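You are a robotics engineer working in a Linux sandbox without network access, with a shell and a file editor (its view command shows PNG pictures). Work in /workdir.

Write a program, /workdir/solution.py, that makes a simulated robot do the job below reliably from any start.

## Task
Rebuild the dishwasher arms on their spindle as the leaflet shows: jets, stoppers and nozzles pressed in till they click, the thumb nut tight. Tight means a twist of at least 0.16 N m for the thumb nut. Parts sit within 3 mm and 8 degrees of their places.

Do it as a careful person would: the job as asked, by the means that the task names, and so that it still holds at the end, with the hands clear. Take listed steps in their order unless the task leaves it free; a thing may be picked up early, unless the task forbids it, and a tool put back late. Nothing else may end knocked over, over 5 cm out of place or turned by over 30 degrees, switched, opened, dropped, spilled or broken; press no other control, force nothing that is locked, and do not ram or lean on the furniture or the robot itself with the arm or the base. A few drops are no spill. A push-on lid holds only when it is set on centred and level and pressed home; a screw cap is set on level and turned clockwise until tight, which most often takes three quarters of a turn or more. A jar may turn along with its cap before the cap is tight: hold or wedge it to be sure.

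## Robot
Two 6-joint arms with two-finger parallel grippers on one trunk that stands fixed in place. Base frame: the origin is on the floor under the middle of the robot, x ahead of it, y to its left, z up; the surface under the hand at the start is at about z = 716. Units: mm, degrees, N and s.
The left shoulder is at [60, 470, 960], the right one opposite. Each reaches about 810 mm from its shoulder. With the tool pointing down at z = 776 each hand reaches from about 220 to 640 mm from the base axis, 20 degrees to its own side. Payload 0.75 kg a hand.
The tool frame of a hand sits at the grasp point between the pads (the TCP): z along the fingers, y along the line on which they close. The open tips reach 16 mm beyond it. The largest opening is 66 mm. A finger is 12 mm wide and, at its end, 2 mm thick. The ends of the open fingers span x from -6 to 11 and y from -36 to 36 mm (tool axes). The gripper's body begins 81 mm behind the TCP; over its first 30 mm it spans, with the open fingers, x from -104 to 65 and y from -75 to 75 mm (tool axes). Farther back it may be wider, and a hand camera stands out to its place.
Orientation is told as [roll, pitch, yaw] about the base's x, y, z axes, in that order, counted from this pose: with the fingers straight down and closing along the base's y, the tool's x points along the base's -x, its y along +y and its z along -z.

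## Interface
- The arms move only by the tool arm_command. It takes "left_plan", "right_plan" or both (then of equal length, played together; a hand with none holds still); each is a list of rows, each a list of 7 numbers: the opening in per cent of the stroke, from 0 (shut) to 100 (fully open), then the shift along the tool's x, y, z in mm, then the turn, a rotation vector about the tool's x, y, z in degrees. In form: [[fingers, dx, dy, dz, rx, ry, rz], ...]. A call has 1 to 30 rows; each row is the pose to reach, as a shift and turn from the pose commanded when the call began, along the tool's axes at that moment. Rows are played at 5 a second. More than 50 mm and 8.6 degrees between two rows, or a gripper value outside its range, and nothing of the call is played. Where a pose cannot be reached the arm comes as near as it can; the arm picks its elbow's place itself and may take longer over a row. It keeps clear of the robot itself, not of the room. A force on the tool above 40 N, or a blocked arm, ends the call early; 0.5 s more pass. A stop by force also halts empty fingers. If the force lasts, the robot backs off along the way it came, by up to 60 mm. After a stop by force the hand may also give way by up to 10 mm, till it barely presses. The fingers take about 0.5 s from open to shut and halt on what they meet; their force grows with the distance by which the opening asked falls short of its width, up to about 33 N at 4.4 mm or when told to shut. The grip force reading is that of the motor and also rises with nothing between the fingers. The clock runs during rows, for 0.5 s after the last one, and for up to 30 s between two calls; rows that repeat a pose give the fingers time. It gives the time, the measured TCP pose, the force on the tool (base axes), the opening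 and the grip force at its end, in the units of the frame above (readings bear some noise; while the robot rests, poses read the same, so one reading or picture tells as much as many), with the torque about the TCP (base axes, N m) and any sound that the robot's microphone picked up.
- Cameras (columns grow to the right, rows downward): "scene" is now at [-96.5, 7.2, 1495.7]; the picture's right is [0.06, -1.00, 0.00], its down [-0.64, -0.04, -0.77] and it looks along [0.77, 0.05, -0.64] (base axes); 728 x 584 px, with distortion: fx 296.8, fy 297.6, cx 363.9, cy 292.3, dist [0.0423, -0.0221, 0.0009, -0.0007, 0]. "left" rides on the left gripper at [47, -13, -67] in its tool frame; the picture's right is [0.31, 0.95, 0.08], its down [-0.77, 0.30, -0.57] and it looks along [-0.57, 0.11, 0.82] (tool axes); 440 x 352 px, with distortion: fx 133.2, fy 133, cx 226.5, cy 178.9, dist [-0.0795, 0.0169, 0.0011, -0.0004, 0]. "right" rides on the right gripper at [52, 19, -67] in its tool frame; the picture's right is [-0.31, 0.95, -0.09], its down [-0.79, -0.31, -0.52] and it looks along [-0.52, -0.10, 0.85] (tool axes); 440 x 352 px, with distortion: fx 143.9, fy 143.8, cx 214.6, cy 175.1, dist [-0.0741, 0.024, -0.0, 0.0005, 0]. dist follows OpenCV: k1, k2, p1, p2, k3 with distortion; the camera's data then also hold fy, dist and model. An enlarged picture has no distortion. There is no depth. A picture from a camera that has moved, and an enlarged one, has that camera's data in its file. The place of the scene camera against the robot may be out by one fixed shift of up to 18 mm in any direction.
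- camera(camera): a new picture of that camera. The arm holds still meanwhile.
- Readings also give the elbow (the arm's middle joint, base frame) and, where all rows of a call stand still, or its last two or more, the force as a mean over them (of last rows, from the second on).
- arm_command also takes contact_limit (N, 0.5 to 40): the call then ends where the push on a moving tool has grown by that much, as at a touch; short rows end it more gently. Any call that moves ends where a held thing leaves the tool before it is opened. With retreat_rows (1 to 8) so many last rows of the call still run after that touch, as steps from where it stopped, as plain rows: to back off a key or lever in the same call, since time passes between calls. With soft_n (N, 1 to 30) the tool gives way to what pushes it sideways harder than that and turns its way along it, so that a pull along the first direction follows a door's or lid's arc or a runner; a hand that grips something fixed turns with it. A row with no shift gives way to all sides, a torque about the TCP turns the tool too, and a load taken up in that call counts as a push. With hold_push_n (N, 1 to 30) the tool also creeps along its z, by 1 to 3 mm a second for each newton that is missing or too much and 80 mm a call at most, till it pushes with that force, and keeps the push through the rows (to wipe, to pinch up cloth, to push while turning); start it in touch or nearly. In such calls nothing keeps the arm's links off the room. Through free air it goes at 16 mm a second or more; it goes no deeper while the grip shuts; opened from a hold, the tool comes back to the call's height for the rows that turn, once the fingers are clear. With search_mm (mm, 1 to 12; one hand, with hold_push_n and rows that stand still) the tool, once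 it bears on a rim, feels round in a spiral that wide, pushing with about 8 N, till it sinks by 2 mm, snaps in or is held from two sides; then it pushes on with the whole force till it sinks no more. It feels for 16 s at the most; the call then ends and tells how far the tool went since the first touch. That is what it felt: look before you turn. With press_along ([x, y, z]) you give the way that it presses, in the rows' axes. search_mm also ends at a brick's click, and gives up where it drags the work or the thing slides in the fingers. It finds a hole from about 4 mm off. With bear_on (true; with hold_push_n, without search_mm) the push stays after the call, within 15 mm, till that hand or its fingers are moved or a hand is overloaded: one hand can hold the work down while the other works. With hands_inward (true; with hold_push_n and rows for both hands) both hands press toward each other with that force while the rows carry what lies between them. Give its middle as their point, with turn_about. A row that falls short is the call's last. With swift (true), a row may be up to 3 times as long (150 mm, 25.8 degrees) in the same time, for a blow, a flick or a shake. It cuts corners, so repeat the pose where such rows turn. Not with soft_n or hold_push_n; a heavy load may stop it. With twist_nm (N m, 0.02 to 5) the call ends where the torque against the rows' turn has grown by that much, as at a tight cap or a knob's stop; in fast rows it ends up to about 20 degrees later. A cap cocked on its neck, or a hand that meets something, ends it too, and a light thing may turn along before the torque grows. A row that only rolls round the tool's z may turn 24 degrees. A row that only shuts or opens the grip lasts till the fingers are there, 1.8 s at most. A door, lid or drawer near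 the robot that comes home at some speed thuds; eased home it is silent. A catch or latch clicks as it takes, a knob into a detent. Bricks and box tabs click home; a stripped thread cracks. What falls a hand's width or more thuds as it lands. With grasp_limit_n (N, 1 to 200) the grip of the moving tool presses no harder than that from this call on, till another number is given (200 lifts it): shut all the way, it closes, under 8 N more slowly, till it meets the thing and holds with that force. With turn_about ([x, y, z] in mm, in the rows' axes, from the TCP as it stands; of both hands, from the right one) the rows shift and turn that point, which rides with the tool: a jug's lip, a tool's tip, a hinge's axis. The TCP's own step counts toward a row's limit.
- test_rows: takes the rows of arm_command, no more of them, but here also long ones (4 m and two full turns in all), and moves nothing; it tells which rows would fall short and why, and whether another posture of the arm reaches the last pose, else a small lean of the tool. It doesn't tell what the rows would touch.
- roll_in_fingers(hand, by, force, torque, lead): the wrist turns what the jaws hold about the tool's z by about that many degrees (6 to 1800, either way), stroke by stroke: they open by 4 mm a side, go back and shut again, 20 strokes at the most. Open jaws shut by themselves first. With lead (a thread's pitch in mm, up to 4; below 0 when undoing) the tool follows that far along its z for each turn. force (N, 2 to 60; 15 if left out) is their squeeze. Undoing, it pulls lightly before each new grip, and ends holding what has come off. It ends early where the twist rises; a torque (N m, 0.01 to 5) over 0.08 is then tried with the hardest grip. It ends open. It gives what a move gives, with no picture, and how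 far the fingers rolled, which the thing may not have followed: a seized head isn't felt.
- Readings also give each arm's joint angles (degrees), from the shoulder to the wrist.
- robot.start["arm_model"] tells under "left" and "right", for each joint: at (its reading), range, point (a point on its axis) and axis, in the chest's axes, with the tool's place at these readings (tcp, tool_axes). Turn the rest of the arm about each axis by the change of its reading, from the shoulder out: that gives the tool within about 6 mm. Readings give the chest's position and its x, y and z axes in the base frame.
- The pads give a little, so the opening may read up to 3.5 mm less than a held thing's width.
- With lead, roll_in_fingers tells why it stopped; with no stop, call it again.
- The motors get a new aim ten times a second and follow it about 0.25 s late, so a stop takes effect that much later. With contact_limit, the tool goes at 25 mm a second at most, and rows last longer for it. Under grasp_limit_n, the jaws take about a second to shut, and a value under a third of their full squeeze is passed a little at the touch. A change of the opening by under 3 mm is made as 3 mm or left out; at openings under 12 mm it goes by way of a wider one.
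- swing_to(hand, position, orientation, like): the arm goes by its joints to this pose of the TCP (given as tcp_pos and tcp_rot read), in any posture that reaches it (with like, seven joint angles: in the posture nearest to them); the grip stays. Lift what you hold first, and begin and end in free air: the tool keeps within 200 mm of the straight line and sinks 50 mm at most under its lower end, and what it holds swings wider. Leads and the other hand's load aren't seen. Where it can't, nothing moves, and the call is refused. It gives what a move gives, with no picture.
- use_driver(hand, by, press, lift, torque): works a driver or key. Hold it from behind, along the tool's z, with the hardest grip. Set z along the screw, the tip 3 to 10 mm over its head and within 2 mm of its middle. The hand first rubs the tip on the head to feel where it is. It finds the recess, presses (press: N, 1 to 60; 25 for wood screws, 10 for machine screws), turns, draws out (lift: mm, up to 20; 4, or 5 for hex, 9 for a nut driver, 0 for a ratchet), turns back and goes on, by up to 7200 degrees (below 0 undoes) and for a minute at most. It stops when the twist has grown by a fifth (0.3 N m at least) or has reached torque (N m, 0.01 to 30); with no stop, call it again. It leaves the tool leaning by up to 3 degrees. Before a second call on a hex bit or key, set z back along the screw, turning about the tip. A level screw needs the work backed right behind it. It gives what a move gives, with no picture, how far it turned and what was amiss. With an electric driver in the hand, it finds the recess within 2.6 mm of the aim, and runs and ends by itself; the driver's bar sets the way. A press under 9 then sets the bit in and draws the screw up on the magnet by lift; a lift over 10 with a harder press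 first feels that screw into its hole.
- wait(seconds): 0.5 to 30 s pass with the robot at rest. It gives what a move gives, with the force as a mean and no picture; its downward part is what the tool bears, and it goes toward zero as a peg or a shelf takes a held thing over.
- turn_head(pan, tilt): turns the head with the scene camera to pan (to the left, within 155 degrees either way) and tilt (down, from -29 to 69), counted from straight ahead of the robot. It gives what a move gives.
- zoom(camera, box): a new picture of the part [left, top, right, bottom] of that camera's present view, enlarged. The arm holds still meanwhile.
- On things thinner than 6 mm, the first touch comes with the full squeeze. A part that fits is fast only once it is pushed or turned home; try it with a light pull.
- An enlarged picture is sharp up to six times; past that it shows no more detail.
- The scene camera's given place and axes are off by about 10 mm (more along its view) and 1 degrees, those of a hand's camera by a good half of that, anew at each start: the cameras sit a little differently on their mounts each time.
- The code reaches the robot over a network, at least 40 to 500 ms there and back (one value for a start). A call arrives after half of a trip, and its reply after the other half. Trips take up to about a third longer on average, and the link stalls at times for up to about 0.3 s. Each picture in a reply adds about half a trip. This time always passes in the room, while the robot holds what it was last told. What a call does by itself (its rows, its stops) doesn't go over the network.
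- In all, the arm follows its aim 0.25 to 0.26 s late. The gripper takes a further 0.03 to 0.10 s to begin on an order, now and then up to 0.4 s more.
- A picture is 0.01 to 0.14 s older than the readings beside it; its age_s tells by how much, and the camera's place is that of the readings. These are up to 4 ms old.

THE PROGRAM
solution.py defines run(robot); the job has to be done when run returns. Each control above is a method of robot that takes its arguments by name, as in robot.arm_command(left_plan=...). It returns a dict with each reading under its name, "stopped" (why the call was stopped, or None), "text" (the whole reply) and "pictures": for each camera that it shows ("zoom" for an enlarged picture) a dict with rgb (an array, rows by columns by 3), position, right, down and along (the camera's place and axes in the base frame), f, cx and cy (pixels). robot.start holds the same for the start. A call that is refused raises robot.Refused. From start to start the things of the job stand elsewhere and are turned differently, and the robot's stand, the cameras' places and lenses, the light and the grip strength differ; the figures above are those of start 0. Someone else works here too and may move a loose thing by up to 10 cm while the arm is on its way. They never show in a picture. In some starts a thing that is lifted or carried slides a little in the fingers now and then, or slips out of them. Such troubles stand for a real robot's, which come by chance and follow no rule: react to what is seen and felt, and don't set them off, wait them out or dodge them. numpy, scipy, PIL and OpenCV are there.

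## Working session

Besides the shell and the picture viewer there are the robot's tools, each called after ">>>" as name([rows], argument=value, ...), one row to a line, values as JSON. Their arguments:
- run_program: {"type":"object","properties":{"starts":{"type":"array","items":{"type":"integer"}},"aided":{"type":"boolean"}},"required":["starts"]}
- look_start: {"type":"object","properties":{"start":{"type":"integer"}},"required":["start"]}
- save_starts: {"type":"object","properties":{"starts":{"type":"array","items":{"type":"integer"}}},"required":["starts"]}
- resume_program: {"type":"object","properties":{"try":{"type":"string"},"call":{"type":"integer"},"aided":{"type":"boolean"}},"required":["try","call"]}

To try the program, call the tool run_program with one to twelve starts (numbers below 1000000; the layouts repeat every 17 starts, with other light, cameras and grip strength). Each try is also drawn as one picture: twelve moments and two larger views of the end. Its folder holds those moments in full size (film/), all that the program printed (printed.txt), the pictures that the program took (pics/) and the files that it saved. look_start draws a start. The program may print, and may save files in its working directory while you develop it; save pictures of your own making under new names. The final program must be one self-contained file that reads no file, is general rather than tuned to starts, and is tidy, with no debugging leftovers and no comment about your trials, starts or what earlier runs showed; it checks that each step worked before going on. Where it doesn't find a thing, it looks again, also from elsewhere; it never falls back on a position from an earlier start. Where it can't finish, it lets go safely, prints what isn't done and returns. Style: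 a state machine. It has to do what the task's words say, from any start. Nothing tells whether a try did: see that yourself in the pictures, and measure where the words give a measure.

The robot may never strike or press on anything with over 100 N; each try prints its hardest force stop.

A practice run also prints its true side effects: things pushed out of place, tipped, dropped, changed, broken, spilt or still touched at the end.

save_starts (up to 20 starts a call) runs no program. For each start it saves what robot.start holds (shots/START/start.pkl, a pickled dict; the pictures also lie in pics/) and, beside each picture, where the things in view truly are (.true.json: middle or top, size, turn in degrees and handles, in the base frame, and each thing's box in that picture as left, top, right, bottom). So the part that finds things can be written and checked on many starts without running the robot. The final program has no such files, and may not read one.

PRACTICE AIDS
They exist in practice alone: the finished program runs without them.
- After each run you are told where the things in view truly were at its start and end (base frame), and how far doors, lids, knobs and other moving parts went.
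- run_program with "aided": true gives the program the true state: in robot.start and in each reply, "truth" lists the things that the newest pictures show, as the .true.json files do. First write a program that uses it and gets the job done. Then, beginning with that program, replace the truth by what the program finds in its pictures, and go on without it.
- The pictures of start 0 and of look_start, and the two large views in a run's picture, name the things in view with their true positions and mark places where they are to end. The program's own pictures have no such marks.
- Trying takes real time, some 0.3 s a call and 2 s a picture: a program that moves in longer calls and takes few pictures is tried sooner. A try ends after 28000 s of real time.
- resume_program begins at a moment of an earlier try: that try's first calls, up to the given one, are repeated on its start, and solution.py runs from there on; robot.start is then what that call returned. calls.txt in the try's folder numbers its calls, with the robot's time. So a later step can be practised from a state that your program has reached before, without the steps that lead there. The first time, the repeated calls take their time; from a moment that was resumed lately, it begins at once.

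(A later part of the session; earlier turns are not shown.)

View /workdir/pics/m.png

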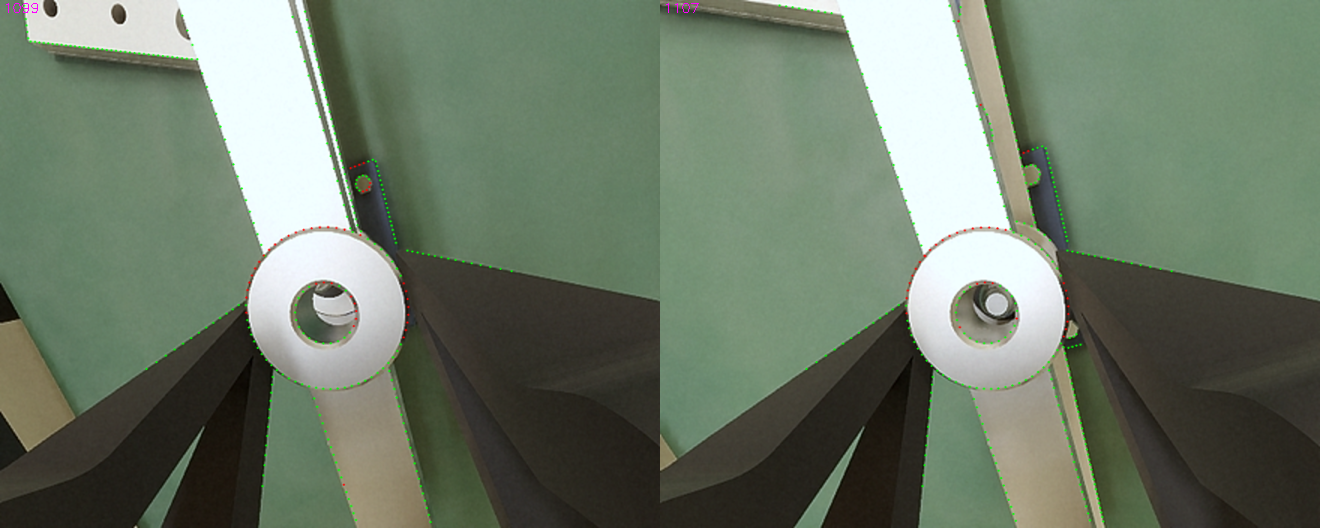

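```bash
cd /workdir && wc -l src/* && cat src/d_belief.py src/g_bench.py
```

```text
    87 src/a_geom.py
   175 src/b_solids.py
    79 src/c_kit.py
   118 src/d_belief.py
   176 src/e_view.py
   111 src/f_chart.py
   199 src/g_bench.py
   276 src/h_hand.py
   221 src/i_plan.py
   264 src/j_moves.py
   486 src/k_job.py
  2192 total
# ---------------------------------------------------------------- what is believed

MM_AND_DEGREES = np.array([1, 1, 1, DEG, DEG, DEG])


def spread(level=0.0, height=0.0, tilt=0.0, yaw=0.0):
    """Standard deviations of a pose, in mm and degrees."""
    return np.array([level, level, height, tilt, tilt, yaw], float)


class Belief:
    """Mean and covariance of all that is uncertain: the robot's errors and the places of things."""

    def __init__(self):
        self.mean, self.cov = np.zeros(0), np.zeros((0, 0))

    def add(self, deviations):
        span = slice(len(self.mean), len(self.mean) + len(deviations))
        self.mean, self.cov = np.pad(self.mean, (0, len(deviations))), np.pad(self.cov, (0, len(deviations)))
        self.loosen(span, deviations)
        return span

    def loosen(self, span, deviations, keep=1.0):
        self.mean[span] *= keep
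        self.cov[span] *= keep
        self.cov[:, span] *= keep
        self.cov[span, span] += np.diag(np.square(deviations))

    def root(self):
        """A matrix that turns unit noise into noise with this covariance."""
        values, vectors = np.linalg.eigh(self.cov)
        return vectors[:, values > 1e-9] * np.sqrt(values[values > 1e-9])


def twists(origins, axes):
    """Columns of speed at the bench's origin and of turn, for a degree about each axis."""
    return np.c_[np.cross(origins, axes), axes].T * DEG


class Link:
    """A frame that rides on a parent (None is the bench top), at an uncertain offset."""

    def __init__(self, belief, parent=None, local=frame(), deviations=spread()):
        self.belief, self.parent, self.local = belief, parent, local
        self.span = belief.add(deviations)

    def put(self, parent, local, deviations):
        self.parent, self.local = parent, local
        self.belief.loosen(self.span, deviations, keep=0)

    def hang_on(self, parent):
        """Lets the frame ride on another parent, from where it is now."""
        pose, motion = self.pose(), self.motion()
        self.parent, self.local = parent, inverse(parent.pose()) @ pose if parent else pose
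        self.belief.mean[self.span] = 0
        riding, change = self.motion(), np.eye(len(self.belief.mean))
        change[self.span] += np.linalg.solve(riding[:, self.span], motion - riding)
        self.belief.cov = change @ self.belief.cov @ change.T

    def level(self, deviations):
        """Takes the frame to lie level again: on the bench top, or at the height where it was put on its parent."""
        offset = self.offset()
        self.put(self.parent, flat(*offset[:2, 3], self.local[2, 3] if self.parent else 0, yaw_of(offset)), deviations)

    def rides_on(self, link):
        return self is link or bool(self.parent) and self.parent.rides_on(link)

    def loosen(self, deviations):
        self.belief.loosen(self.span, deviations)

    def step(self):
        return self.belief.mean[self.span] * MM_AND_DEGREES

    def offset(self):
        return nudged(self.local, self.step())

    def pose(self):
        return self.parent.pose() @ self.offset() if self.parent else self.offset()

    def motion(self):
        """The frame's twist for a unit change in each entry of the belief."""
        if self.parent:
            motion, axes = self.parent.motion(), self.parent.pose()[:3, :3]
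        else:
            motion, axes = np.zeros((6, len(self.belief.mean))), np.eye(3)
        motion[:, self.span] = np.c_[np.r_[axes, np.zeros((3, 3))], twists(self.pose()[:3, 3], axes.T)]
        return motion


class Thing(Link):
    def __init__(self, belief, kind, parent=None):
        super().__init__(belief, parent)
        self.kind, self.found, self.doubtful = kind, False, False

    def forget(self):
        self.hang_on(None)
        self.found = False

    def in_hand(self):
        return bool(self.parent) and not isinstance(self.parent, Thing)

    def credit(self):
        """What the fingers feel need not show as well as what has to be found."""
        return .2 * (self.in_hand() and self.kind.width > 0)

    def unsettle(self, much=1.0):
        """Allows for the thing to have moved in the ways that its support leaves open."""
        if not self.parent:
            self.loosen(much * spread(1, 0, 0, .6))
        elif self.in_hand():
            self.loosen(much * spread(.3, .3, .8, .8))
        elif self.parent.kind is SPINDLE:
            self.loosen(much * spread(.05, .05, .1, .6))
        else:
            self.loosen(much * spread(.05, .2, .4))
            self.parent.unsettle(much)


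# ---------------------------------------------------------------- where things are

BENCH_HEIGHT = 720
DARK_SEAM = .3      # of the light on either side
TILES = list(itertools.product((350, 650), (-470, -110, 250)))
TILE_CORNERS = np.array([(x, y, 0) for x in (-160, 160) for y in (-190, 190)])


class Trouble(Exception):
    """A step didn't work out."""


class Halted(Trouble):
    """An arm stopped on force, which its own friction can bring about."""


class Lost(Trouble):
    """A thing doesn't show where it is believed to be."""


class Bench:
    """Keeps track of the things on the bench."""

    def __init__(self, robot):
        self.robot, self.belief = robot, Belief()
        self.base = Link(self.belief, None, frame(-UP * BENCH_HEIGHT), spread(25, 10, .2, 1.5))
        self.camera = Link(self.belief, self.base, frame(), spread(14, 14, 1.2, 1.2))
        self.things, self.hands, self.fingers = [], [], []
        self.spindle, self.wash_arm, self.rinse_arm = map(self.add, (SPINDLE, WASH_ARM, RINSE_ARM))
        self.large = [self.spindle, self.add(RACK), self.add(RACK), self.wash_arm, self.rinse_arm]
        self.small = [self.add(kind) for kind in [WASHER, BUSH, NUT, NUT] + [JET] * 6 + [STOPPER] * 2 + [NOZZLE] * 4]
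        self.scene = None
        self.clutter = np.zeros(CHART.shape[:2])        # the heights of all that is not known
        self.foreign = np.zeros(CHART.shape[:2], bool)  # where there is what surely doesn't belong to the job

    def add(self, kind):
        self.things.append(Thing(self.belief, kind))
        return self.things[-1]

    def known(self):
        return [thing for thing in self.things if thing.found]

    def riders(self, thing):
        """The thing and all that is on it."""
        return [thing] + [other for other in self.known() if other is not thing and other.rides_on(thing)]

    def all_of(self, kind):
        return [thing for thing in self.known() if thing.kind is kind]

    def deck(self):
        return apply(self.base.pose(), DECK)

    def aim_head(self, pan=-12, tilt=52):
        self.robot.turn_head(pan=pan, tilt=tilt)
        self.scene = self.robot.camera(camera='scene')['pictures']['scene']
        self.camera.local = camera_pose(self.scene)
        self.camera.loosen(spread(2, 2, .2, .2))

    def view_of(self, points):
        """An enlarged picture from the scene camera that takes in the points."""
        seen = apply(inverse(self.camera.pose()), points)
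        pixels = seen[:, :2] / seen[:, 2:] * self.scene['f'] + (self.scene['cx'], self.scene['cy'])
        size = np.array(self.scene['rgb'].shape[1::-1])
        half = size / 2 * np.clip((np.ptp(pixels, axis=0) / size).max(), 1 / 6, .9)
        middle = np.clip((pixels.min(0) + pixels.max(0)) / 2, half + 1, size - half - 1)
        reply = self.robot.zoom(camera='scene', box=np.r_[middle - half, middle + half].tolist())
        return View(reply['pictures']['zoom'], self.camera, self.things + self.fingers)

    def survey(self, seats=()):
        """Checks the known things with the scene camera, and looks for the others, also in these seats."""
        views = [self.view_of(TILE_CORNERS + (x, y, 0)) for x, y in TILES]
        self.verify(views)
        if self.spindle.found:
            self.check_arms(seats)
        self.find(views, seats)
        self.clutter = Chart(views, self.deck(), 0).clutter(self.known())
        if self.known() == self.things:
            self.foreign = self.clutter > 0

    def find(self, views, seats):
        for thing in self.large:
            if not thing.found:
                self.find_large(thing, views)
        self.find_small(views, seats)
        self.sort_brass()
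        self.find_fallen(views)

    def check_arms(self, seats=()):
        """Sees how the arms are turned on the spindle, and whether one that was lost is in its seat."""
        view = self.view_of(self.spindle.pose()[:3, 3] + UP * 70 + ring(200, 50)[0] * 200)
        for arm in self.wash_arm, self.rinse_arm:
            places = [seat.place for seat in seats if seat.kind is arm.kind and not arm.found]
            if arm.parent:
                arm.unsettle(5)
                places = [arm.local[:3, 3]] * int(view.absorb(self.riders(self.spindle)).get(arm, 0) < MATCH)
            self.choose([(arm, self.spindle, flat(*place, yaw * DEG), spread(.5, 1, .5, 3))
                         for place in places for yaw in range(0, 360, 6)], [view], MATCH)

    def verify(self, views):
        """Forgets the loose things that no longer show at their places."""
        loose = [thing for thing in self.known() if not thing.rides_on(self.spindle)]
        for thing in loose:
            if not thing.parent:
                thing.loosen(spread(2, 0, 0, 1.5))
        scores = [view.absorb(self.known()) for view in views]
        for thing in loose:
            thing.found = max(seen.get(thing, 0) for seen in scores) >= MATCH and (thing.parent or thing).found

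    def choose(self, options, views, least):
        """Puts a thing at the best of the options (thing, parent, pose, deviations), if that one matches."""
        def score(thing, *place):
            before = thing.parent, thing.local, self.belief.mean.copy(), self.belief.cov.copy()
            thing.put(*place)
            best_views = {view.camera: view for view in sorted(views, key=lambda view: view.project(thing.pose()[:3, 3])[1])}
            shares = [share for view in best_views.values() for share in view.match(self.riders(thing))[0].values()]
            thing.parent, thing.local, self.belief.mean, self.belief.cov = before
            return np.mean(shares or 0)

        scores = [score(*option) for option in options]
        if max(scores, default=0) < least:
            return None
        thing, *place = options[np.argmax(scores)]
        thing.put(*place)
        thing.found = True
        for view in sorted(views, key=lambda view: -view.project(thing.pose()[:3, 3])[1]):
            view.absorb(self.riders(thing))
        return thing

    def sort_brass(self):
        """Tells the thumb nut from a cap like it: the nut stands on a narrower foot, and so casts a dark seam on the bench."""
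        def seam(thing):
            middle = thing.pose()[:3, 3]
            view = self.view_of(middle + NUT.corners)
            toward = heading(self.camera.pose()[:3, 3] - middle)
            rim = [middle + turn(UP * (toward + angle))[:, 0] * NUT.width / 2 for angle in np.linspace(-.8, .8, 25)]
            pixels = view.project(rim + np.linspace(8, -6, 40)[:, None, None] * UP)[0]
            red = cv2.blur(cv2.remap(view.light[..., 0], pixels.astype(np.float32), None, cv2.INTER_LINEAR), (5, 2))
            log('RES seam', middle[:2].round(), round(np.median(red.min(0) / np.minimum(red[:6].mean(0), red[-6:].mean(0))), 2))
            return np.median(red.min(0) / np.minimum(red[:6].mean(0), red[-6:].mean(0)))

        if sum(thing.kind is NUT for thing in self.things) > 1:
            seams = {thing: seam(thing) for thing in self.all_of(NUT) if not thing.parent}
            if len(seams) > 1 or max(seams.values(), default=0) > DARK_SEAM:
                cap = max(seams, key=seams.get)
                self.foreign |= widened(patch(apply(cap.pose(), NUT.corners)), 20) > 0
                self.things.remove(cap)
                self.small.remove(cap)

    def find_large(self, thing, views):
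        chart = Chart(views, self.deck())
        poses = chart.likely_poses(thing.kind, chart.shadow(other for other in self.large[1:] if other.found))
        if not self.choose([(thing, None, pose, spread(15, 0, 0, 2)) for pose in poses], views, MATCH):
            self.choose([(thing, None, pose, spread(15, 8, 4, 3)) for pose in poses if thing.kind in ARMS], views, MATCH)

    def missing(self, kind):
        return [thing for thing in self.small if thing.kind is kind and not thing.found][:1]

    def blobs(self, chart, kind, least=70):
        known = chart.shadow(thing for thing in self.small if thing.found)
        return chart.blobs(kind.paint, (widened(known, 4) > 0) | self.foreign, least)

    def find_small(self, views, seats):
        """Looks for small parts that stand in a seat or, as the loose ones do at first, on the bench."""
        chart = Chart(views, self.deck())
        in_racks = [Seat(kind, rack, place) for kind in PLUGS for rack in self.all_of(RACK) for place in RACK_SEATS]
        for kind, holder, place in [*in_racks, *seats]:
            top = apply(holder.pose(), place) + UP * kind.height
            for thing in self.missing(kind):
                if any(length(top - chart.along_sight(blob, top[2])) < 14 for blob in self.blobs(chart, kind)):
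                    self.choose([(thing, holder, frame(place), spread(.7, .2 if holder.kind is RACK else 4, 1))], views, MATCH)
        for kind in WASHER, BUSH, NUT, NUT:
            self.choose([(thing, None, flat(*chart.along_sight(blob, kind.height / 2)[:2]), spread(5))
                         for thing in self.missing(kind) for blob in self.blobs(chart, kind)], views, GOOD_MATCH)

    def spots_under(self, chart, blob, height):
        """Where a part may rest that shows as this blob and has its middle so high: on the bench, or on something flat."""
        slabs = [(thing.pose(), thing.kind.solids[0].high) for thing in self.large if thing.found]
        for level in {0, *(pose[2, 3] + corner[2] for pose, corner in slabs)}:
            spot = chart.along_sight(blob, level + height) - UP * height
            if level == max([pose[2, 3] + corner[2] for pose, corner in slabs if pose[2, 3] < level + 20
                             and (np.abs(apply(inverse(pose), spot)) < corner)[:2].all()], default=0):
                yield spot

    def ways_to_lie(self, kind, spots):
        """Options for a missing part of this kind, or of one that looks like it."""
        return [(thing, None, pose, spread(4, .7, 1.5, 12)) for spot in spots for alike in LOOK_ALIKE if kind in alike
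                for other in alike for thing in self.missing(other) for pose in other.ways_to_rest(spot)]

    def find_fallen(self, views):
        """Looks for small parts in any way that they may lie. One view leaves that in doubt."""
        chart = Chart(views, self.deck())
        for kind in [thing.kind for thing in self.small if not thing.found]:
            spots = [spot for blob in self.blobs(chart, kind, .45 * kind.width ** 2) for spot in self.spots_under(chart, blob, 10)]
            thing = self.choose(self.ways_to_lie(kind, spots), views, FAIR_MATCH)
            if thing:
                thing.doubtful = True
                log('RES fallen', thing.kind.name, thing.pose()[:3, 3], thing.pose()[:3, 2])
```

```bash
cd /workdir && cat src/k_job.py
```

```text
# ---------------------------------------------------------------- the job

SHAFT_TOP, STUD_TOP = 105, 113
RELAY_COST = 4
ALIGNED, ASKEW = .7 * DEG, 20 * DEG     # how far the arms may be turned at the end, and before
TIPPING = {WASH_ARM: 2.5 * DEG, RINSE_ARM: 4.5 * DEG}     # on the spindle, under a push
LOOKOUTS = np.array(list(itertools.product((280, 460, 640), (-520, -330, -140, 50, 240), [0])))
MOST_TROUBLES, MOST_VISITS = 12, 45     # for one part

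State = Enum('State', 'PREPARE CHOOSE CALIBRATE FETCH CLEAR_RACK SHIFT_RACK STEADY_RACK LEAVE_RACK RETURN_RACK PASS_ON THREAD INSERT PRESS '
                      'POKE ALIGN SCREW TIGHTEN RECOVER BACK_OFF FREE_HANDS SEARCH PEER INSPECT FINISH DONE')


class Job:
    """The state machine. Each state is a method that gives the next state; any trouble leads to RECOVER."""

    def __init__(self, robot):
        self.robot = robot
        self.bench = bench = Bench(robot)
        self.hands = self.puller, self.helper = Hand(bench, 'right'), Hand(bench, 'left')
        self.seats = [Seat(WASHER, bench.spindle, (0, 0, 35)),
                      Seat(WASH_ARM, bench.spindle, (0, 0, 41)),
                      *[Seat(JET, bench.wash_arm, (x, 0, 10)) for x in JET_HOLES],
                      *[Seat(STOPPER, bench.wash_arm, (x, 0, 10)) for x in STOPPER_HOLES],
                      Seat(BUSH, bench.spindle, (0, 0, 67)),
                      Seat(RINSE_ARM, bench.spindle, (0, 0, 83)),
                      *[Seat(NOZZLE, bench.rinse_arm, (x, 0, 6)) for x in NOZZLE_HOLES],
                      Seat(NUT, bench.spindle, (0, 0, 103))]
        self.fitted = {}        # seat: thing
        self.tight = set()      # (rack, kind of plug) that don't part by themselves
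        self.homes = {}         # rack that was shifted: its first pose, and the web between its stoppers' holes
        self.visits = Counter()     # of each state, since the last part was fitted
        self.twists = []
        self.seat = self.thing = self.origin = self.plan = self.failed = self.trouble = None
        self.state = State.PREPARE

    def run(self):
        while self.state is not State.DONE:
            self.visits[self.state] += 1
            try:
                self.state = getattr(self, self.state.name.lower())()
            except (Trouble, self.robot.Refused) as trouble:
                self.failed, self.trouble, self.state = self.state, str(trouble), State.RECOVER
            if self.visits[self.state] > MOST_VISITS:
                self.state = State.FINISH

    def open_seats(self):
        """The empty seats of the leaflet's present step."""
        seats = [seat for seat in self.seats if seat not in self.fitted]
        return [seat for seat in seats if seat.kind is seats[0].kind]

    def loose(self, kind):
        return [thing for thing in self.bench.all_of(kind) if thing not in self.fitted.values()]

    def idle(self):
        return [hand for hand in self.hands if not hand.anchor]

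    def prepare(self):
        for hand in self.hands:
            hand.swing(hand.home)
        self.bench.aim_head()
        self.bench.survey()
        return State.CALIBRATE

    def calibrate(self):
        """Has each hand learn its errors from a few looks at the nearest rack."""
        spots, relief = [rack.pose()[:3, 3] for rack in self.bench.all_of(RACK)], Relief(self.bench)
        for hand in self.hands if spots else ():
            spot = min(spots, key=lambda spot: length(spot - hand.shoulder()))
            hand.doubt()
            for height, lean, swing, hand.opening in (130, 10, 0, 60), (100, 0, 0, 50), (70, 20, 35, 35), (60, 0, -35, 45):
                pose = pinching(spot + UP * height, hand.outward(spot) + swing * DEG, lean * DEG)
                pose = shifted(pose, turn(UP * hand.outward(spot))[:, 0] * (60 - height))
                if relief.crowding(pose, gripper_skin(STROKE)) == 0:
                    travel(hand, pose)
                    view = hand.view()
                    view.absorb(list(hand.fingers.values()))
                    view.lock_on(self.bench.known())
            park(hand)
        return State.CHOOSE

    def choose(self):
        """Picks the next seat in the leaflet's order, a part for it and a way to get it there."""
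        seats = self.open_seats()
        kind = seats[0].kind if seats else None
        if any(thing.doubtful for thing in self.bench.known()):
            return State.INSPECT
        if self.homes and kind not in PLUGS and self.visits[State.RETURN_RACK] < 3:
            return State.RETURN_RACK
        if kind in (NUT, None):
            for hand in self.hands:
                park(hand)
            self.bench.check_arms()
        loose = self.loose(kind)
        stuck = [thing for thing in loose if (thing.parent, kind) in self.tight]
        skewed = self.skewed(ALIGNED if kind in (NUT, None) else ASKEW) and self.visits[State.ALIGN] < 12
        if self.helper.anchor and (skewed or not stuck):
            return State.LEAVE_RACK
        if skewed:
            return State.ALIGN
        if not seats:
            return State.FINISH
        if not loose or not self.bench.spindle.found:
            self.trouble = f'no {(SPINDLE if loose else kind).name} is in sight'
            return State.PEER if self.visits[State.SEARCH] else State.FREE_HANDS
        for self.seat, self.thing in itertools.product(seats, loose):
            if self.thing.parent is self.seat.holder and abs(self.thing.local[0, 3] - self.seat.place[0]) < 5:
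                return State.POKE if self.seat.holder.kind in ARMS else State.TIGHTEN if kind is NUT else self.tick_off()
        self.seat = min(seats, key=lambda seat: apply(seat.holder.pose(), seat.place)[1])
        self.thing = min(stuck or loose, key=lambda thing: thing.pose()[1, 3])
        if stuck and not self.helper.anchor:
            return State.CLEAR_RACK
        self.plan_carry()
        return State.FETCH

    def plan_carry(self):
        """Plans to take the part to its seat or, where that is awkward, to a spot from which it is easy."""
        kind, relief = self.thing.kind, Relief(self.bench, self.thing)
        self.origin = start = self.thing.pose()
        hands, spot = self.idle(), frame(relief.free_spot(*(hand.shoulder() for hand in self.hands)))
        goals, fitting = spun(kind, self.seat.holder.pose() @ frame(self.seat.place)), axial_grips if kind is NUT else grips
        if start[2, 2] < .9:
            self.plan, self.seat = righting(hands, kind, start, spot[:3, 3], relief), None
        else:
            self.plan = best_plan(hands, kind, start, fitting(kind, start), goals, relief)
        log('PLAN', kind.name, self.seat.place if self.seat else (0, 0), round(self.plan.cost, 1), self.plan.hand and (self.plan.hand.name, round(lean_of(start @ self.plan.hold) / DEG)))
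        if self.seat and self.plan.cost > RELAY_COST and kind not in ARMS:
            first = best_plan(hands, kind, start, grips(kind, start), spun(kind, spot), relief)
            second = best_plan(self.hands, kind, spot, fitting(kind, spot), goals, relief)
            if first.cost + second.cost + RELAY_COST < self.plan.cost:
                self.plan, self.seat = first, None
                log('RELAY', round(first.cost, 1), round(second.cost, 1), first.hand.name, round(lean_of(start @ first.hold) / DEG), spot[:2, 3])
        if not self.plan.hand:
            raise Trouble(f'there is no way to grip the {kind.name}')

    def delivery(self):
        if not self.seat:
            return State.PASS_ON
        return State.SCREW if self.seat.kind is NUT else State.THREAD if self.seat.holder is self.bench.spindle else State.INSERT

    def fetch(self):
        """Picks the part up. A plug that brings its rack along is set down again."""
        hand, thing, rack, seat = self.plan.hand, self.thing, self.thing.parent, self.thing.local
        park(hand.other())
        pick(hand, thing, self.plan.hold)
        if rack:
            if self.helper.anchor:
                self.helper.move(self.helper.pose(), push=20)
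            if not (creeps_free if self.helper.anchor else comes_free)(hand, rack, seat):
                self.tight.add((rack, thing.kind))
                self.set_rack_down(hand, rack, seat)
                return State.CHOOSE
            rack.level(spread(1, 0, 0, 1))
        rise(hand, 25)
        return self.delivery()

    def set_rack_down(self, hand, rack, seat):
        plug = hand.held
        pose = plug.pose() @ inverse(seat)
        rack.put(None, flat(*pose[:2, 3], 0, yaw_of(pose)), spread(4, 0, 0, 4))
        hand.reset_trim()
        sink(hand, rack.pose() @ seat, 4)
        insist(release(hand, rack, seat, spread(.5, 1, 1)))

    def plugs_in(self, rack, kind):
        return [thing for thing in self.bench.all_of(kind) if thing.parent is rack]

    def plan_aside(self, plugs):
        """Plans to stand one of the plugs from a rack on the bench, out of the way. Tells whether there is one."""
        for plug in plugs:
            relief, start = Relief(self.bench, plug), plug.pose()
            goals = [goal for siding in SIDINGS for goal in spun(plug.kind, frame(relief.free_spot(siding)))]
            self.plan = best_plan(self.hands, plug.kind, start, grips(plug.kind, start), goals, relief)
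            log('RES clear', plug.kind.name, round(self.plan.cost, 1), self.plan.hand and self.plan.goal[:2, 3])
            if self.plan.hand and (plug.parent, plug.kind) not in self.tight:
                self.thing, self.seat = plug, None
                return True
        return False

    def clear_rack(self):
        """Gets a rack ready to be steadied by one stopper. The other loose plugs are stood aside, lest they be shaken out."""
        rack = self.thing.parent
        relief = Relief(self.bench, rack)
        if self.plan_aside(self.plugs_in(rack, NOZZLE)):
            return State.FETCH
        if station_cost(self.puller, self.helper, rack, rack.pose(), self.plugs_in(rack, self.thing.kind), relief) == np.inf:
            return State.SHIFT_RACK
        anchor = steadying(self.helper, rack, rack.pose(), relief)[1]
        spare = [stopper for stopper in self.plugs_in(rack, STOPPER) if stopper is not anchor]
        return State.FETCH if self.plan_aside(spare) else State.STEADY_RACK

    def steady_rack(self):
        """Has one hand keep a rack down by a stopper, so that the other can draw the tight plugs."""
        rack, helper = self.thing.parent, self.helper
        _, anchor, hold = steadying(helper, rack, rack.pose(), Relief(self.bench, rack))
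        park(self.puller)
        grasp(helper, anchor, hold)
        helper.anchor = anchor
        helper.move(helper.pose(), push=20)
        rack.unsettle(2)
        sight(helper, rack)
        return State.CHOOSE

    def shift_rack(self):
        """Takes a rack by a tight plug to where both hands get at it."""
        plug, rack, seat = self.thing, self.thing.parent, self.thing.local
        relief, around = Relief(self.bench, rack), Relief(self.bench, plug)
        choices = [(weakness, [grip]) for weakness, alike in grips(plug.kind, plug.pose()) for grip in alike]
        plans = (best_plan(self.hands, plug.kind, plug.pose(), choices, [station @ seat], around)
                 for station in stations(self.puller, self.helper, rack, self.plugs_in(rack, plug.kind), relief))
        plan = next((plan for plan in plans if plan.hand), None)
        if not plan:
            raise Trouble('there is no room to work on the rack')
        web = np.mean([stopper.local[:3, 3] for stopper in self.plugs_in(rack, STOPPER)], 0) * AHEAD
        self.homes.setdefault(rack, (rack.pose(), web))
        park(plan.hand.other())
        pick(plan.hand, plug, plan.hold)
        way = ways(rack.pose(), plan.goal @ inverse(seat), relief)[0]
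        rise(plan.hand, 4)
        slide(plan.hand, way, seat @ inverse(plug.offset()), 5)
        self.set_rack_down(plan.hand, rack, seat)
        return State.CHOOSE

    def leave_rack(self):
        park(self.puller)
        let_go(self.helper)
        rise(self.helper, 25)
        park(self.helper)
        return State.CHOOSE

    def pass_on(self):
        """Sets the part down on a free spot."""
        hand, thing = self.plan.hand, self.thing
        with suppress(Lost):
            bring(hand, lambda: self.plan.goal, 0)
        sink(hand, self.plan.goal, 2)
        place = thing.kind.resting(LEVEL @ thing.kind.spot(thing.pose()), self.plan.goal[:3, :3])
        insist(release(hand, None, place, spread(2, 0, 0, 4)))
        return State.CHOOSE

    def seated(self):
        """The part's pose on its holder when it is in its seat."""
        return flat(*self.seat.place, yaw_of(inverse(self.seat.holder.pose()) @ self.plan.goal))

    def tick_off(self):
        self.fitted[self.seat] = self.thing
        self.visits.clear()
        return State.CHOOSE

    def thread(self):
        """Lowers the part over the spindle."""
        hand, spindle, local = self.plan.hand, self.seat.holder, self.seated()
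        bring(hand, lambda: spindle.pose() @ local, STUD_TOP - 3 - local[2, 3])
        centre(hand, lambda: spindle.pose() @ local, SHAFT_TOP + 2.3 - local[2, 3])
        rub_in(hand, spindle.pose() @ local, SHAFT_TOP - local[2, 3])
        if sink(hand, spindle.pose() @ local, 8) > 3:
            raise Trouble(f'the {self.thing.kind.name} is stuck on the spindle')
        insist(release(hand, spindle, local, spread(.5, .5, .3, 3)))
        return self.tick_off()

    def tipping(self):
        """How the arm gives way on the spindle when the seat is pushed down."""
        return turn(LEFT * np.sign(self.seat.place[0]) * TIPPING[self.seat.holder.kind])

    def tilted(self):
        """The plug's pose in its seat, leaning as the arm will."""
        return self.seat.holder.pose() @ frame(self.seat.place, self.tipping() @ self.seated()[:3, :3])

    def insert(self):
        """Sets the plug into its hole."""
        bring(self.plan.hand, self.tilted, STEM, self.seat.holder)
        centre(self.plan.hand, self.tilted, STEM)
        return State.PRESS

    def push_home(self, target, point):
        """Pushes the plug ever harder with a point of the tool, till it clicks. Gives how far it stands out."""
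        hand, plug, arm = self.plan.hand, self.thing, self.seat.holder
        level, across, out = arm.offset(), arm.pose()[:3, 1], STEM
        arm.put(arm.parent, level @ frame(axes=self.tipping()), spread(.5, 1, 1, 2))
        hand.heard = ''
        for pushes in (4, 5, 8, 12), (16, 20, 24, 28, 31):
            for push in itertools.takewhile(lambda _: not hand.heard, pushes):
                target = shifted(target, UP * (apply(hand.pose(), point) - apply(target, point)))
                hand.lower(target, point, np.outer(across, across) / 2, push=push)
            arm.loosen(spread(0, 0, .7, 1))
            plug.loosen(spread(.3, 1.5, 1))
            sight(hand)
            out = clearance(plug, arm, frame(self.seat.place))
            log('   push', push, hand.force, apply(inverse(arm.pose() @ frame(self.seat.place)), plug.pose()[:3, 3]).round(1), (arm.pose()[2, :2] / DEG).round(1), (plug.pose()[2, :2] / DEG).round(1))
            if hand.heard or out > STEM - 2:
                break
        arm.level(spread(.3, .2, .3, 2))
        log('RES pressed', push, round(out, 1), hand.heard)
        return 0 if hand.heard else out

    def press(self):
        """Pushes the held plug home. One that is in its hole but doesn't click is left for the fingertips."""
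        hand, plug = self.plan.hand, self.thing
        out = self.push_home(self.tilted() @ inverse(plug.offset()), plug.offset()[:3, 3])
        if out > STEM - 2:
            raise Trouble(f'the {plug.kind.name} does not enter its hole')
        release(hand, self.seat.holder, shifted(self.seated(), UP * max(out, 0)), spread(.3, .5, .5))
        return self.tick_off() if hand.heard else State.POKE

    def poke(self):
        """Pushes a plug that stands in its hole home with the shut fingers."""
        plug = self.thing
        holds = [pinching(UP * plug.kind.height, bearing, lean * DEG) @ frame(PINCH - TIP)
                 for bearing in BEARINGS for lean in (10, 20, 30, 40)]
        _, hand, hold, _ = self.plan = easiest(self.idle(), [plug.pose()], holds, 0, Relief(self.bench, plug))
        park(hand.other())
        hand.opening = 0
        approach(hand, lambda: plug.pose() @ hold, TIP, plug)
        out = self.push_home(plug.pose() @ hold, TIP)
        rise(hand, 40)
        sight(hand, plug)
        if out > 1:
            raise Trouble(f'the {plug.kind.name} does not click')
        return self.tick_off()

    def screw(self):
        """Sets the nut on its stud and starts it on the thread, which a light pull proves."""
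        hand, nut, spindle = self.plan.hand, self.thing, self.seat.holder
        yaw = yaw_of(wound_back(hand, self.plan.goal @ inverse(nut.offset())) @ nut.offset())

        def on_stud():
            return flat(*apply(spindle.pose(), UP * STUD_TOP), yaw)

        bring(hand, on_stud, 3)
        centre(hand, on_stud, 4)
        sink(hand, on_stud(), 2)
        with suppress(Halted):
            twirl(hand, self.twists, push=4)
        rise(hand, 10)
        nut.unsettle(3)
        sight(hand, nut)
        log('RES nut pulled', round(nut.pose()[2, 3], 1), hand.force)
        if nut.pose()[2, 3] > STUD_TOP + 4:
            raise Trouble('the thumb nut does not take the thread')
        release(hand, spindle, frame(UP * STUD_TOP), spread(.5, 2, 1))
        return State.TIGHTEN

    def tighten(self):
        """Gives the nut another stroke, or as much of one as makes it tight."""
        hand, nut, spindle = self.plan.hand, self.thing, self.seat.holder
        height = nut.offset()[2, 3]
        pick(hand, nut, inverse(nut.pose()) @ wound_back(hand, axial_grip(NUT, shifted(nut.pose(), UP), 0)))
        twist = twirl(hand, self.twists, push=3 * (height > STUD_TOP - 2))
        release(hand, spindle, frame(UP * (height - PITCH * HALF_STROKE / np.pi)), spread(.5, 1, 1))
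        log('RES nut at', nut.offset()[:3, 3])
        if twist < TIGHT or nut.offset()[2, 3] > SHAFT_TOP + 2.5:
            return State.TIGHTEN
        return self.tick_off()

    def return_rack(self):
        """Slides an emptied rack back toward where it stood, with the fingers in the stoppers' holes."""
        rack, (home, web) = next(iter(self.homes.items()))
        holds = [pinching(web + UP * pinch_height(RACK.grip[0], lean * DEG), bearing, lean * DEG)
                 for bearing in (0, np.pi) for lean in (0, 15)]
        hand, hold, way = homeward(self.hands, rack.pose(), home, holds, Relief(self.bench, rack))
        park(hand.other())
        pick(hand, rack, hold)
        slide(hand, way, inverse(rack.offset()), 0)
        insist(release(hand, None, flat(*rack.pose()[:2, 3], 0, yaw_of(rack.pose())), spread(3, 0, 0, 3)))
        miss = gap(rack.pose(), home)
        log('RES rack back', (miss / MM_AND_DEGREES).round(1))
        if length(miss[:3]) < 33 and length(miss[3:]) < 12 * DEG:
            del self.homes[rack]
        return State.CHOOSE

    def skewed(self, limit):
        """The spray arms that are turned from the spindle's plate by more than the limit, and how far."""
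        arms = [arm for arm in (self.bench.wash_arm, self.bench.rinse_arm) if arm in self.fitted.values()]
        skews = {arm: wrapped(yaw_of(arm.offset()), np.pi) for arm in arms}
        return {arm: skew for arm, skew in skews.items() if abs(skew) > limit}

    def align(self):
        """Sweeps an arm's end toward its place and shuts the fingers there, which brings it to their middle."""
        arm, skew = max(self.skewed(0).items(), key=lambda item: abs(item[1]))
        log('RES skew', arm.kind.name, round(skew / DEG, 1))
        end, half, top = arm.kind.solids[0].high
        play, sweep = (np.clip(skew, -most, most) for most in ((STROKE / 2 - half - 5) / end, 25 * DEG))
        grips_on_ends = [pinching((side * (end - 7), 0, top - 5), bearing, lean * DEG)
                         for side in (-1, 1) for bearing in (0, np.pi) for lean in (0, 25)]
        choices = [(0, [arm.pose() @ flat(0, 0, 0, -play) @ grip]) for grip in grips_on_ends]
        start, relief = arm.pose(), Relief(self.bench, arm)
        _, hand, hold, _ = best_plan(self.hands, arm.kind, start, choices, [start @ flat(0, 0, 0, play - sweep)], relief)
        if not hand:
            raise Trouble(f'the {arm.kind.name} cannot be turned')
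        park(hand.other())
        surround(hand, arm, hold, STROKE, start[2, 3] + top)
        start = arm.pose()
        for angle in np.linspace(0, play - sweep, int(np.ceil(abs(play - sweep) / (3 * DEG))) + 1)[1:]:
            hand.lower(start @ flat(0, 0, 0, angle) @ hold, PINCH, .6, by_wrist=False)
        hand.shut(hard=False)
        hand.open_to(STROKE)
        arm.put(arm.parent, arm.offset() @ flat(0, 0, 0, -sweep), spread(.3, .2, .3, 3))
        rise(hand, 40)
        insist(sight(hand, arm))
        return State.CHOOSE

    def recover(self):
        """Takes stock after a step has failed."""
        reply = self.robot.wait(seconds=1)
        for hand in self.hands:
            hand.read(reply)
            hand.goal = hand.chain.angles(hand.aim)
        for arm in self.bench.wash_arm, self.bench.rinse_arm:
            if arm.parent is self.bench.spindle:
                arm.level(spread(.3, .2, .3, 4))
        carrying = any(hand.grips() for hand in self.hands)
        if carrying and self.failed in (State.THREAD, State.INSERT, State.PRESS, State.SCREW):
            return State.BACK_OFF
        return State.FREE_HANDS

    def back_off(self):
        """Lifts the part clear to try again. Every third time, or if it doesn't show, it is set down for a new grip."""
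        hand, thing, kind = self.plan.hand, self.thing, self.thing.kind
        clear = STUD_TOP if self.seat.holder is self.bench.spindle else self.seat.holder.pose()[2, 3] + 20
        rise(hand, max(clear - thing.pose()[2, 3], 0) + 20)
        thing.unsettle(3)
        if sight(hand, thing) or self.visits[State.BACK_OFF] % 3 == 0:
            self.seat = None
        relief = Relief(self.bench, thing)
        spot = relief.free_spot(*(hand.shoulder() for hand in self.hands))
        places = [self.origin] if kind in ARMS else [frame(spot), kind.resting(spot + UP * 3, thing.pose()[:3, :3])]
        for self.seat, place in [(self.seat, self.plan.goal)] * bool(self.seat) + [(None, place) for place in places]:
            with suppress(Trouble):
                self.plan = easiest([hand], spun(kind, place), [inverse(thing.offset())], kind.width + SPARE_OPENING, relief)
                return self.delivery()
        raise Trouble(f'the {kind.name} sits askew in the fingers')

    def free_hands(self):
        """Sets down what is held, right where it is, and takes the hands out of the way."""
        for hand in sorted(self.hands, key=lambda hand: bool(hand.anchor)):
            thing = hand.held
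            if thing:
                if hand.grips():
                    hand.reset_trim()
                    with suppress(Trouble):
                        sink(hand, shifted(thing.pose(), -UP * thing.pose()[2, 3]), 2)
                thing.forget()
            if not hand.opening:
                let_go(hand)
            park(hand)
        return State.SEARCH if self.visits[State.RECOVER] < MOST_TROUBLES else State.FINISH

    def search(self):
        self.bench.survey(self.open_seats())
        return State.CHOOSE if self.visits[State.SEARCH] % 3 else State.CALIBRATE

    def peer(self):
        """Looks for what is missing with a hand's camera, each time farther from where it was last."""
        last = next(thing for thing in self.bench.things if not thing.found).pose()[:3, 3]
        spots, count = sorted(LOOKOUTS, key=lambda spot: length(spot - last)), self.visits[State.PEER] - 1
        view = peer_at(self.hands, spots[count % len(spots)], 130, (0, 20, 40) if count < len(spots) else (25, 40))
        self.bench.find([view], self.open_seats())
        return State.CHOOSE

    def inspect(self):
        """Makes sure how a fallen part lies, with a hand's camera and the scene camera together."""
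        bench = self.bench
        thing = next(thing for thing in bench.known() if thing.doubtful)
        thing.doubtful, spot = False, thing.kind.spot(thing.pose())
        far = bench.view_of(spot + thing.kind.corners)
        views = [far] * int(far.absorb([thing]).get(thing, 0) >= MATCH)
        thing.found = False
        views.append(peer_at(self.hands, spot, 70, (0, 20, 40)))
        thing = bench.choose(bench.ways_to_lie(thing.kind, [spot]), views, FAIR_MATCH)
        log('RES inspected', thing and (thing.kind.name, thing.pose()[:3, 3], thing.pose()[:3, 2]))
        return State.CHOOSE

    def finish(self):
        """Takes the hands clear and tells what is left to do."""
        for hand in self.hands:
            with suppress(Trouble, self.robot.Refused):
                park(hand)
        undone = [f'{count} x {name} not fitted' for name, count in
                  Counter(seat.kind.name for seat in self.seats if seat not in self.fitted).items()]
        undone += ['a rack is not back in its place'] * len(self.homes)
        print(f'Not done: {", ".join(undone)}. Last trouble: {self.trouble}.' if undone else 'The spray arms are rebuilt.')
        return State.DONE


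def run(robot):
    Job(robot).run()
```

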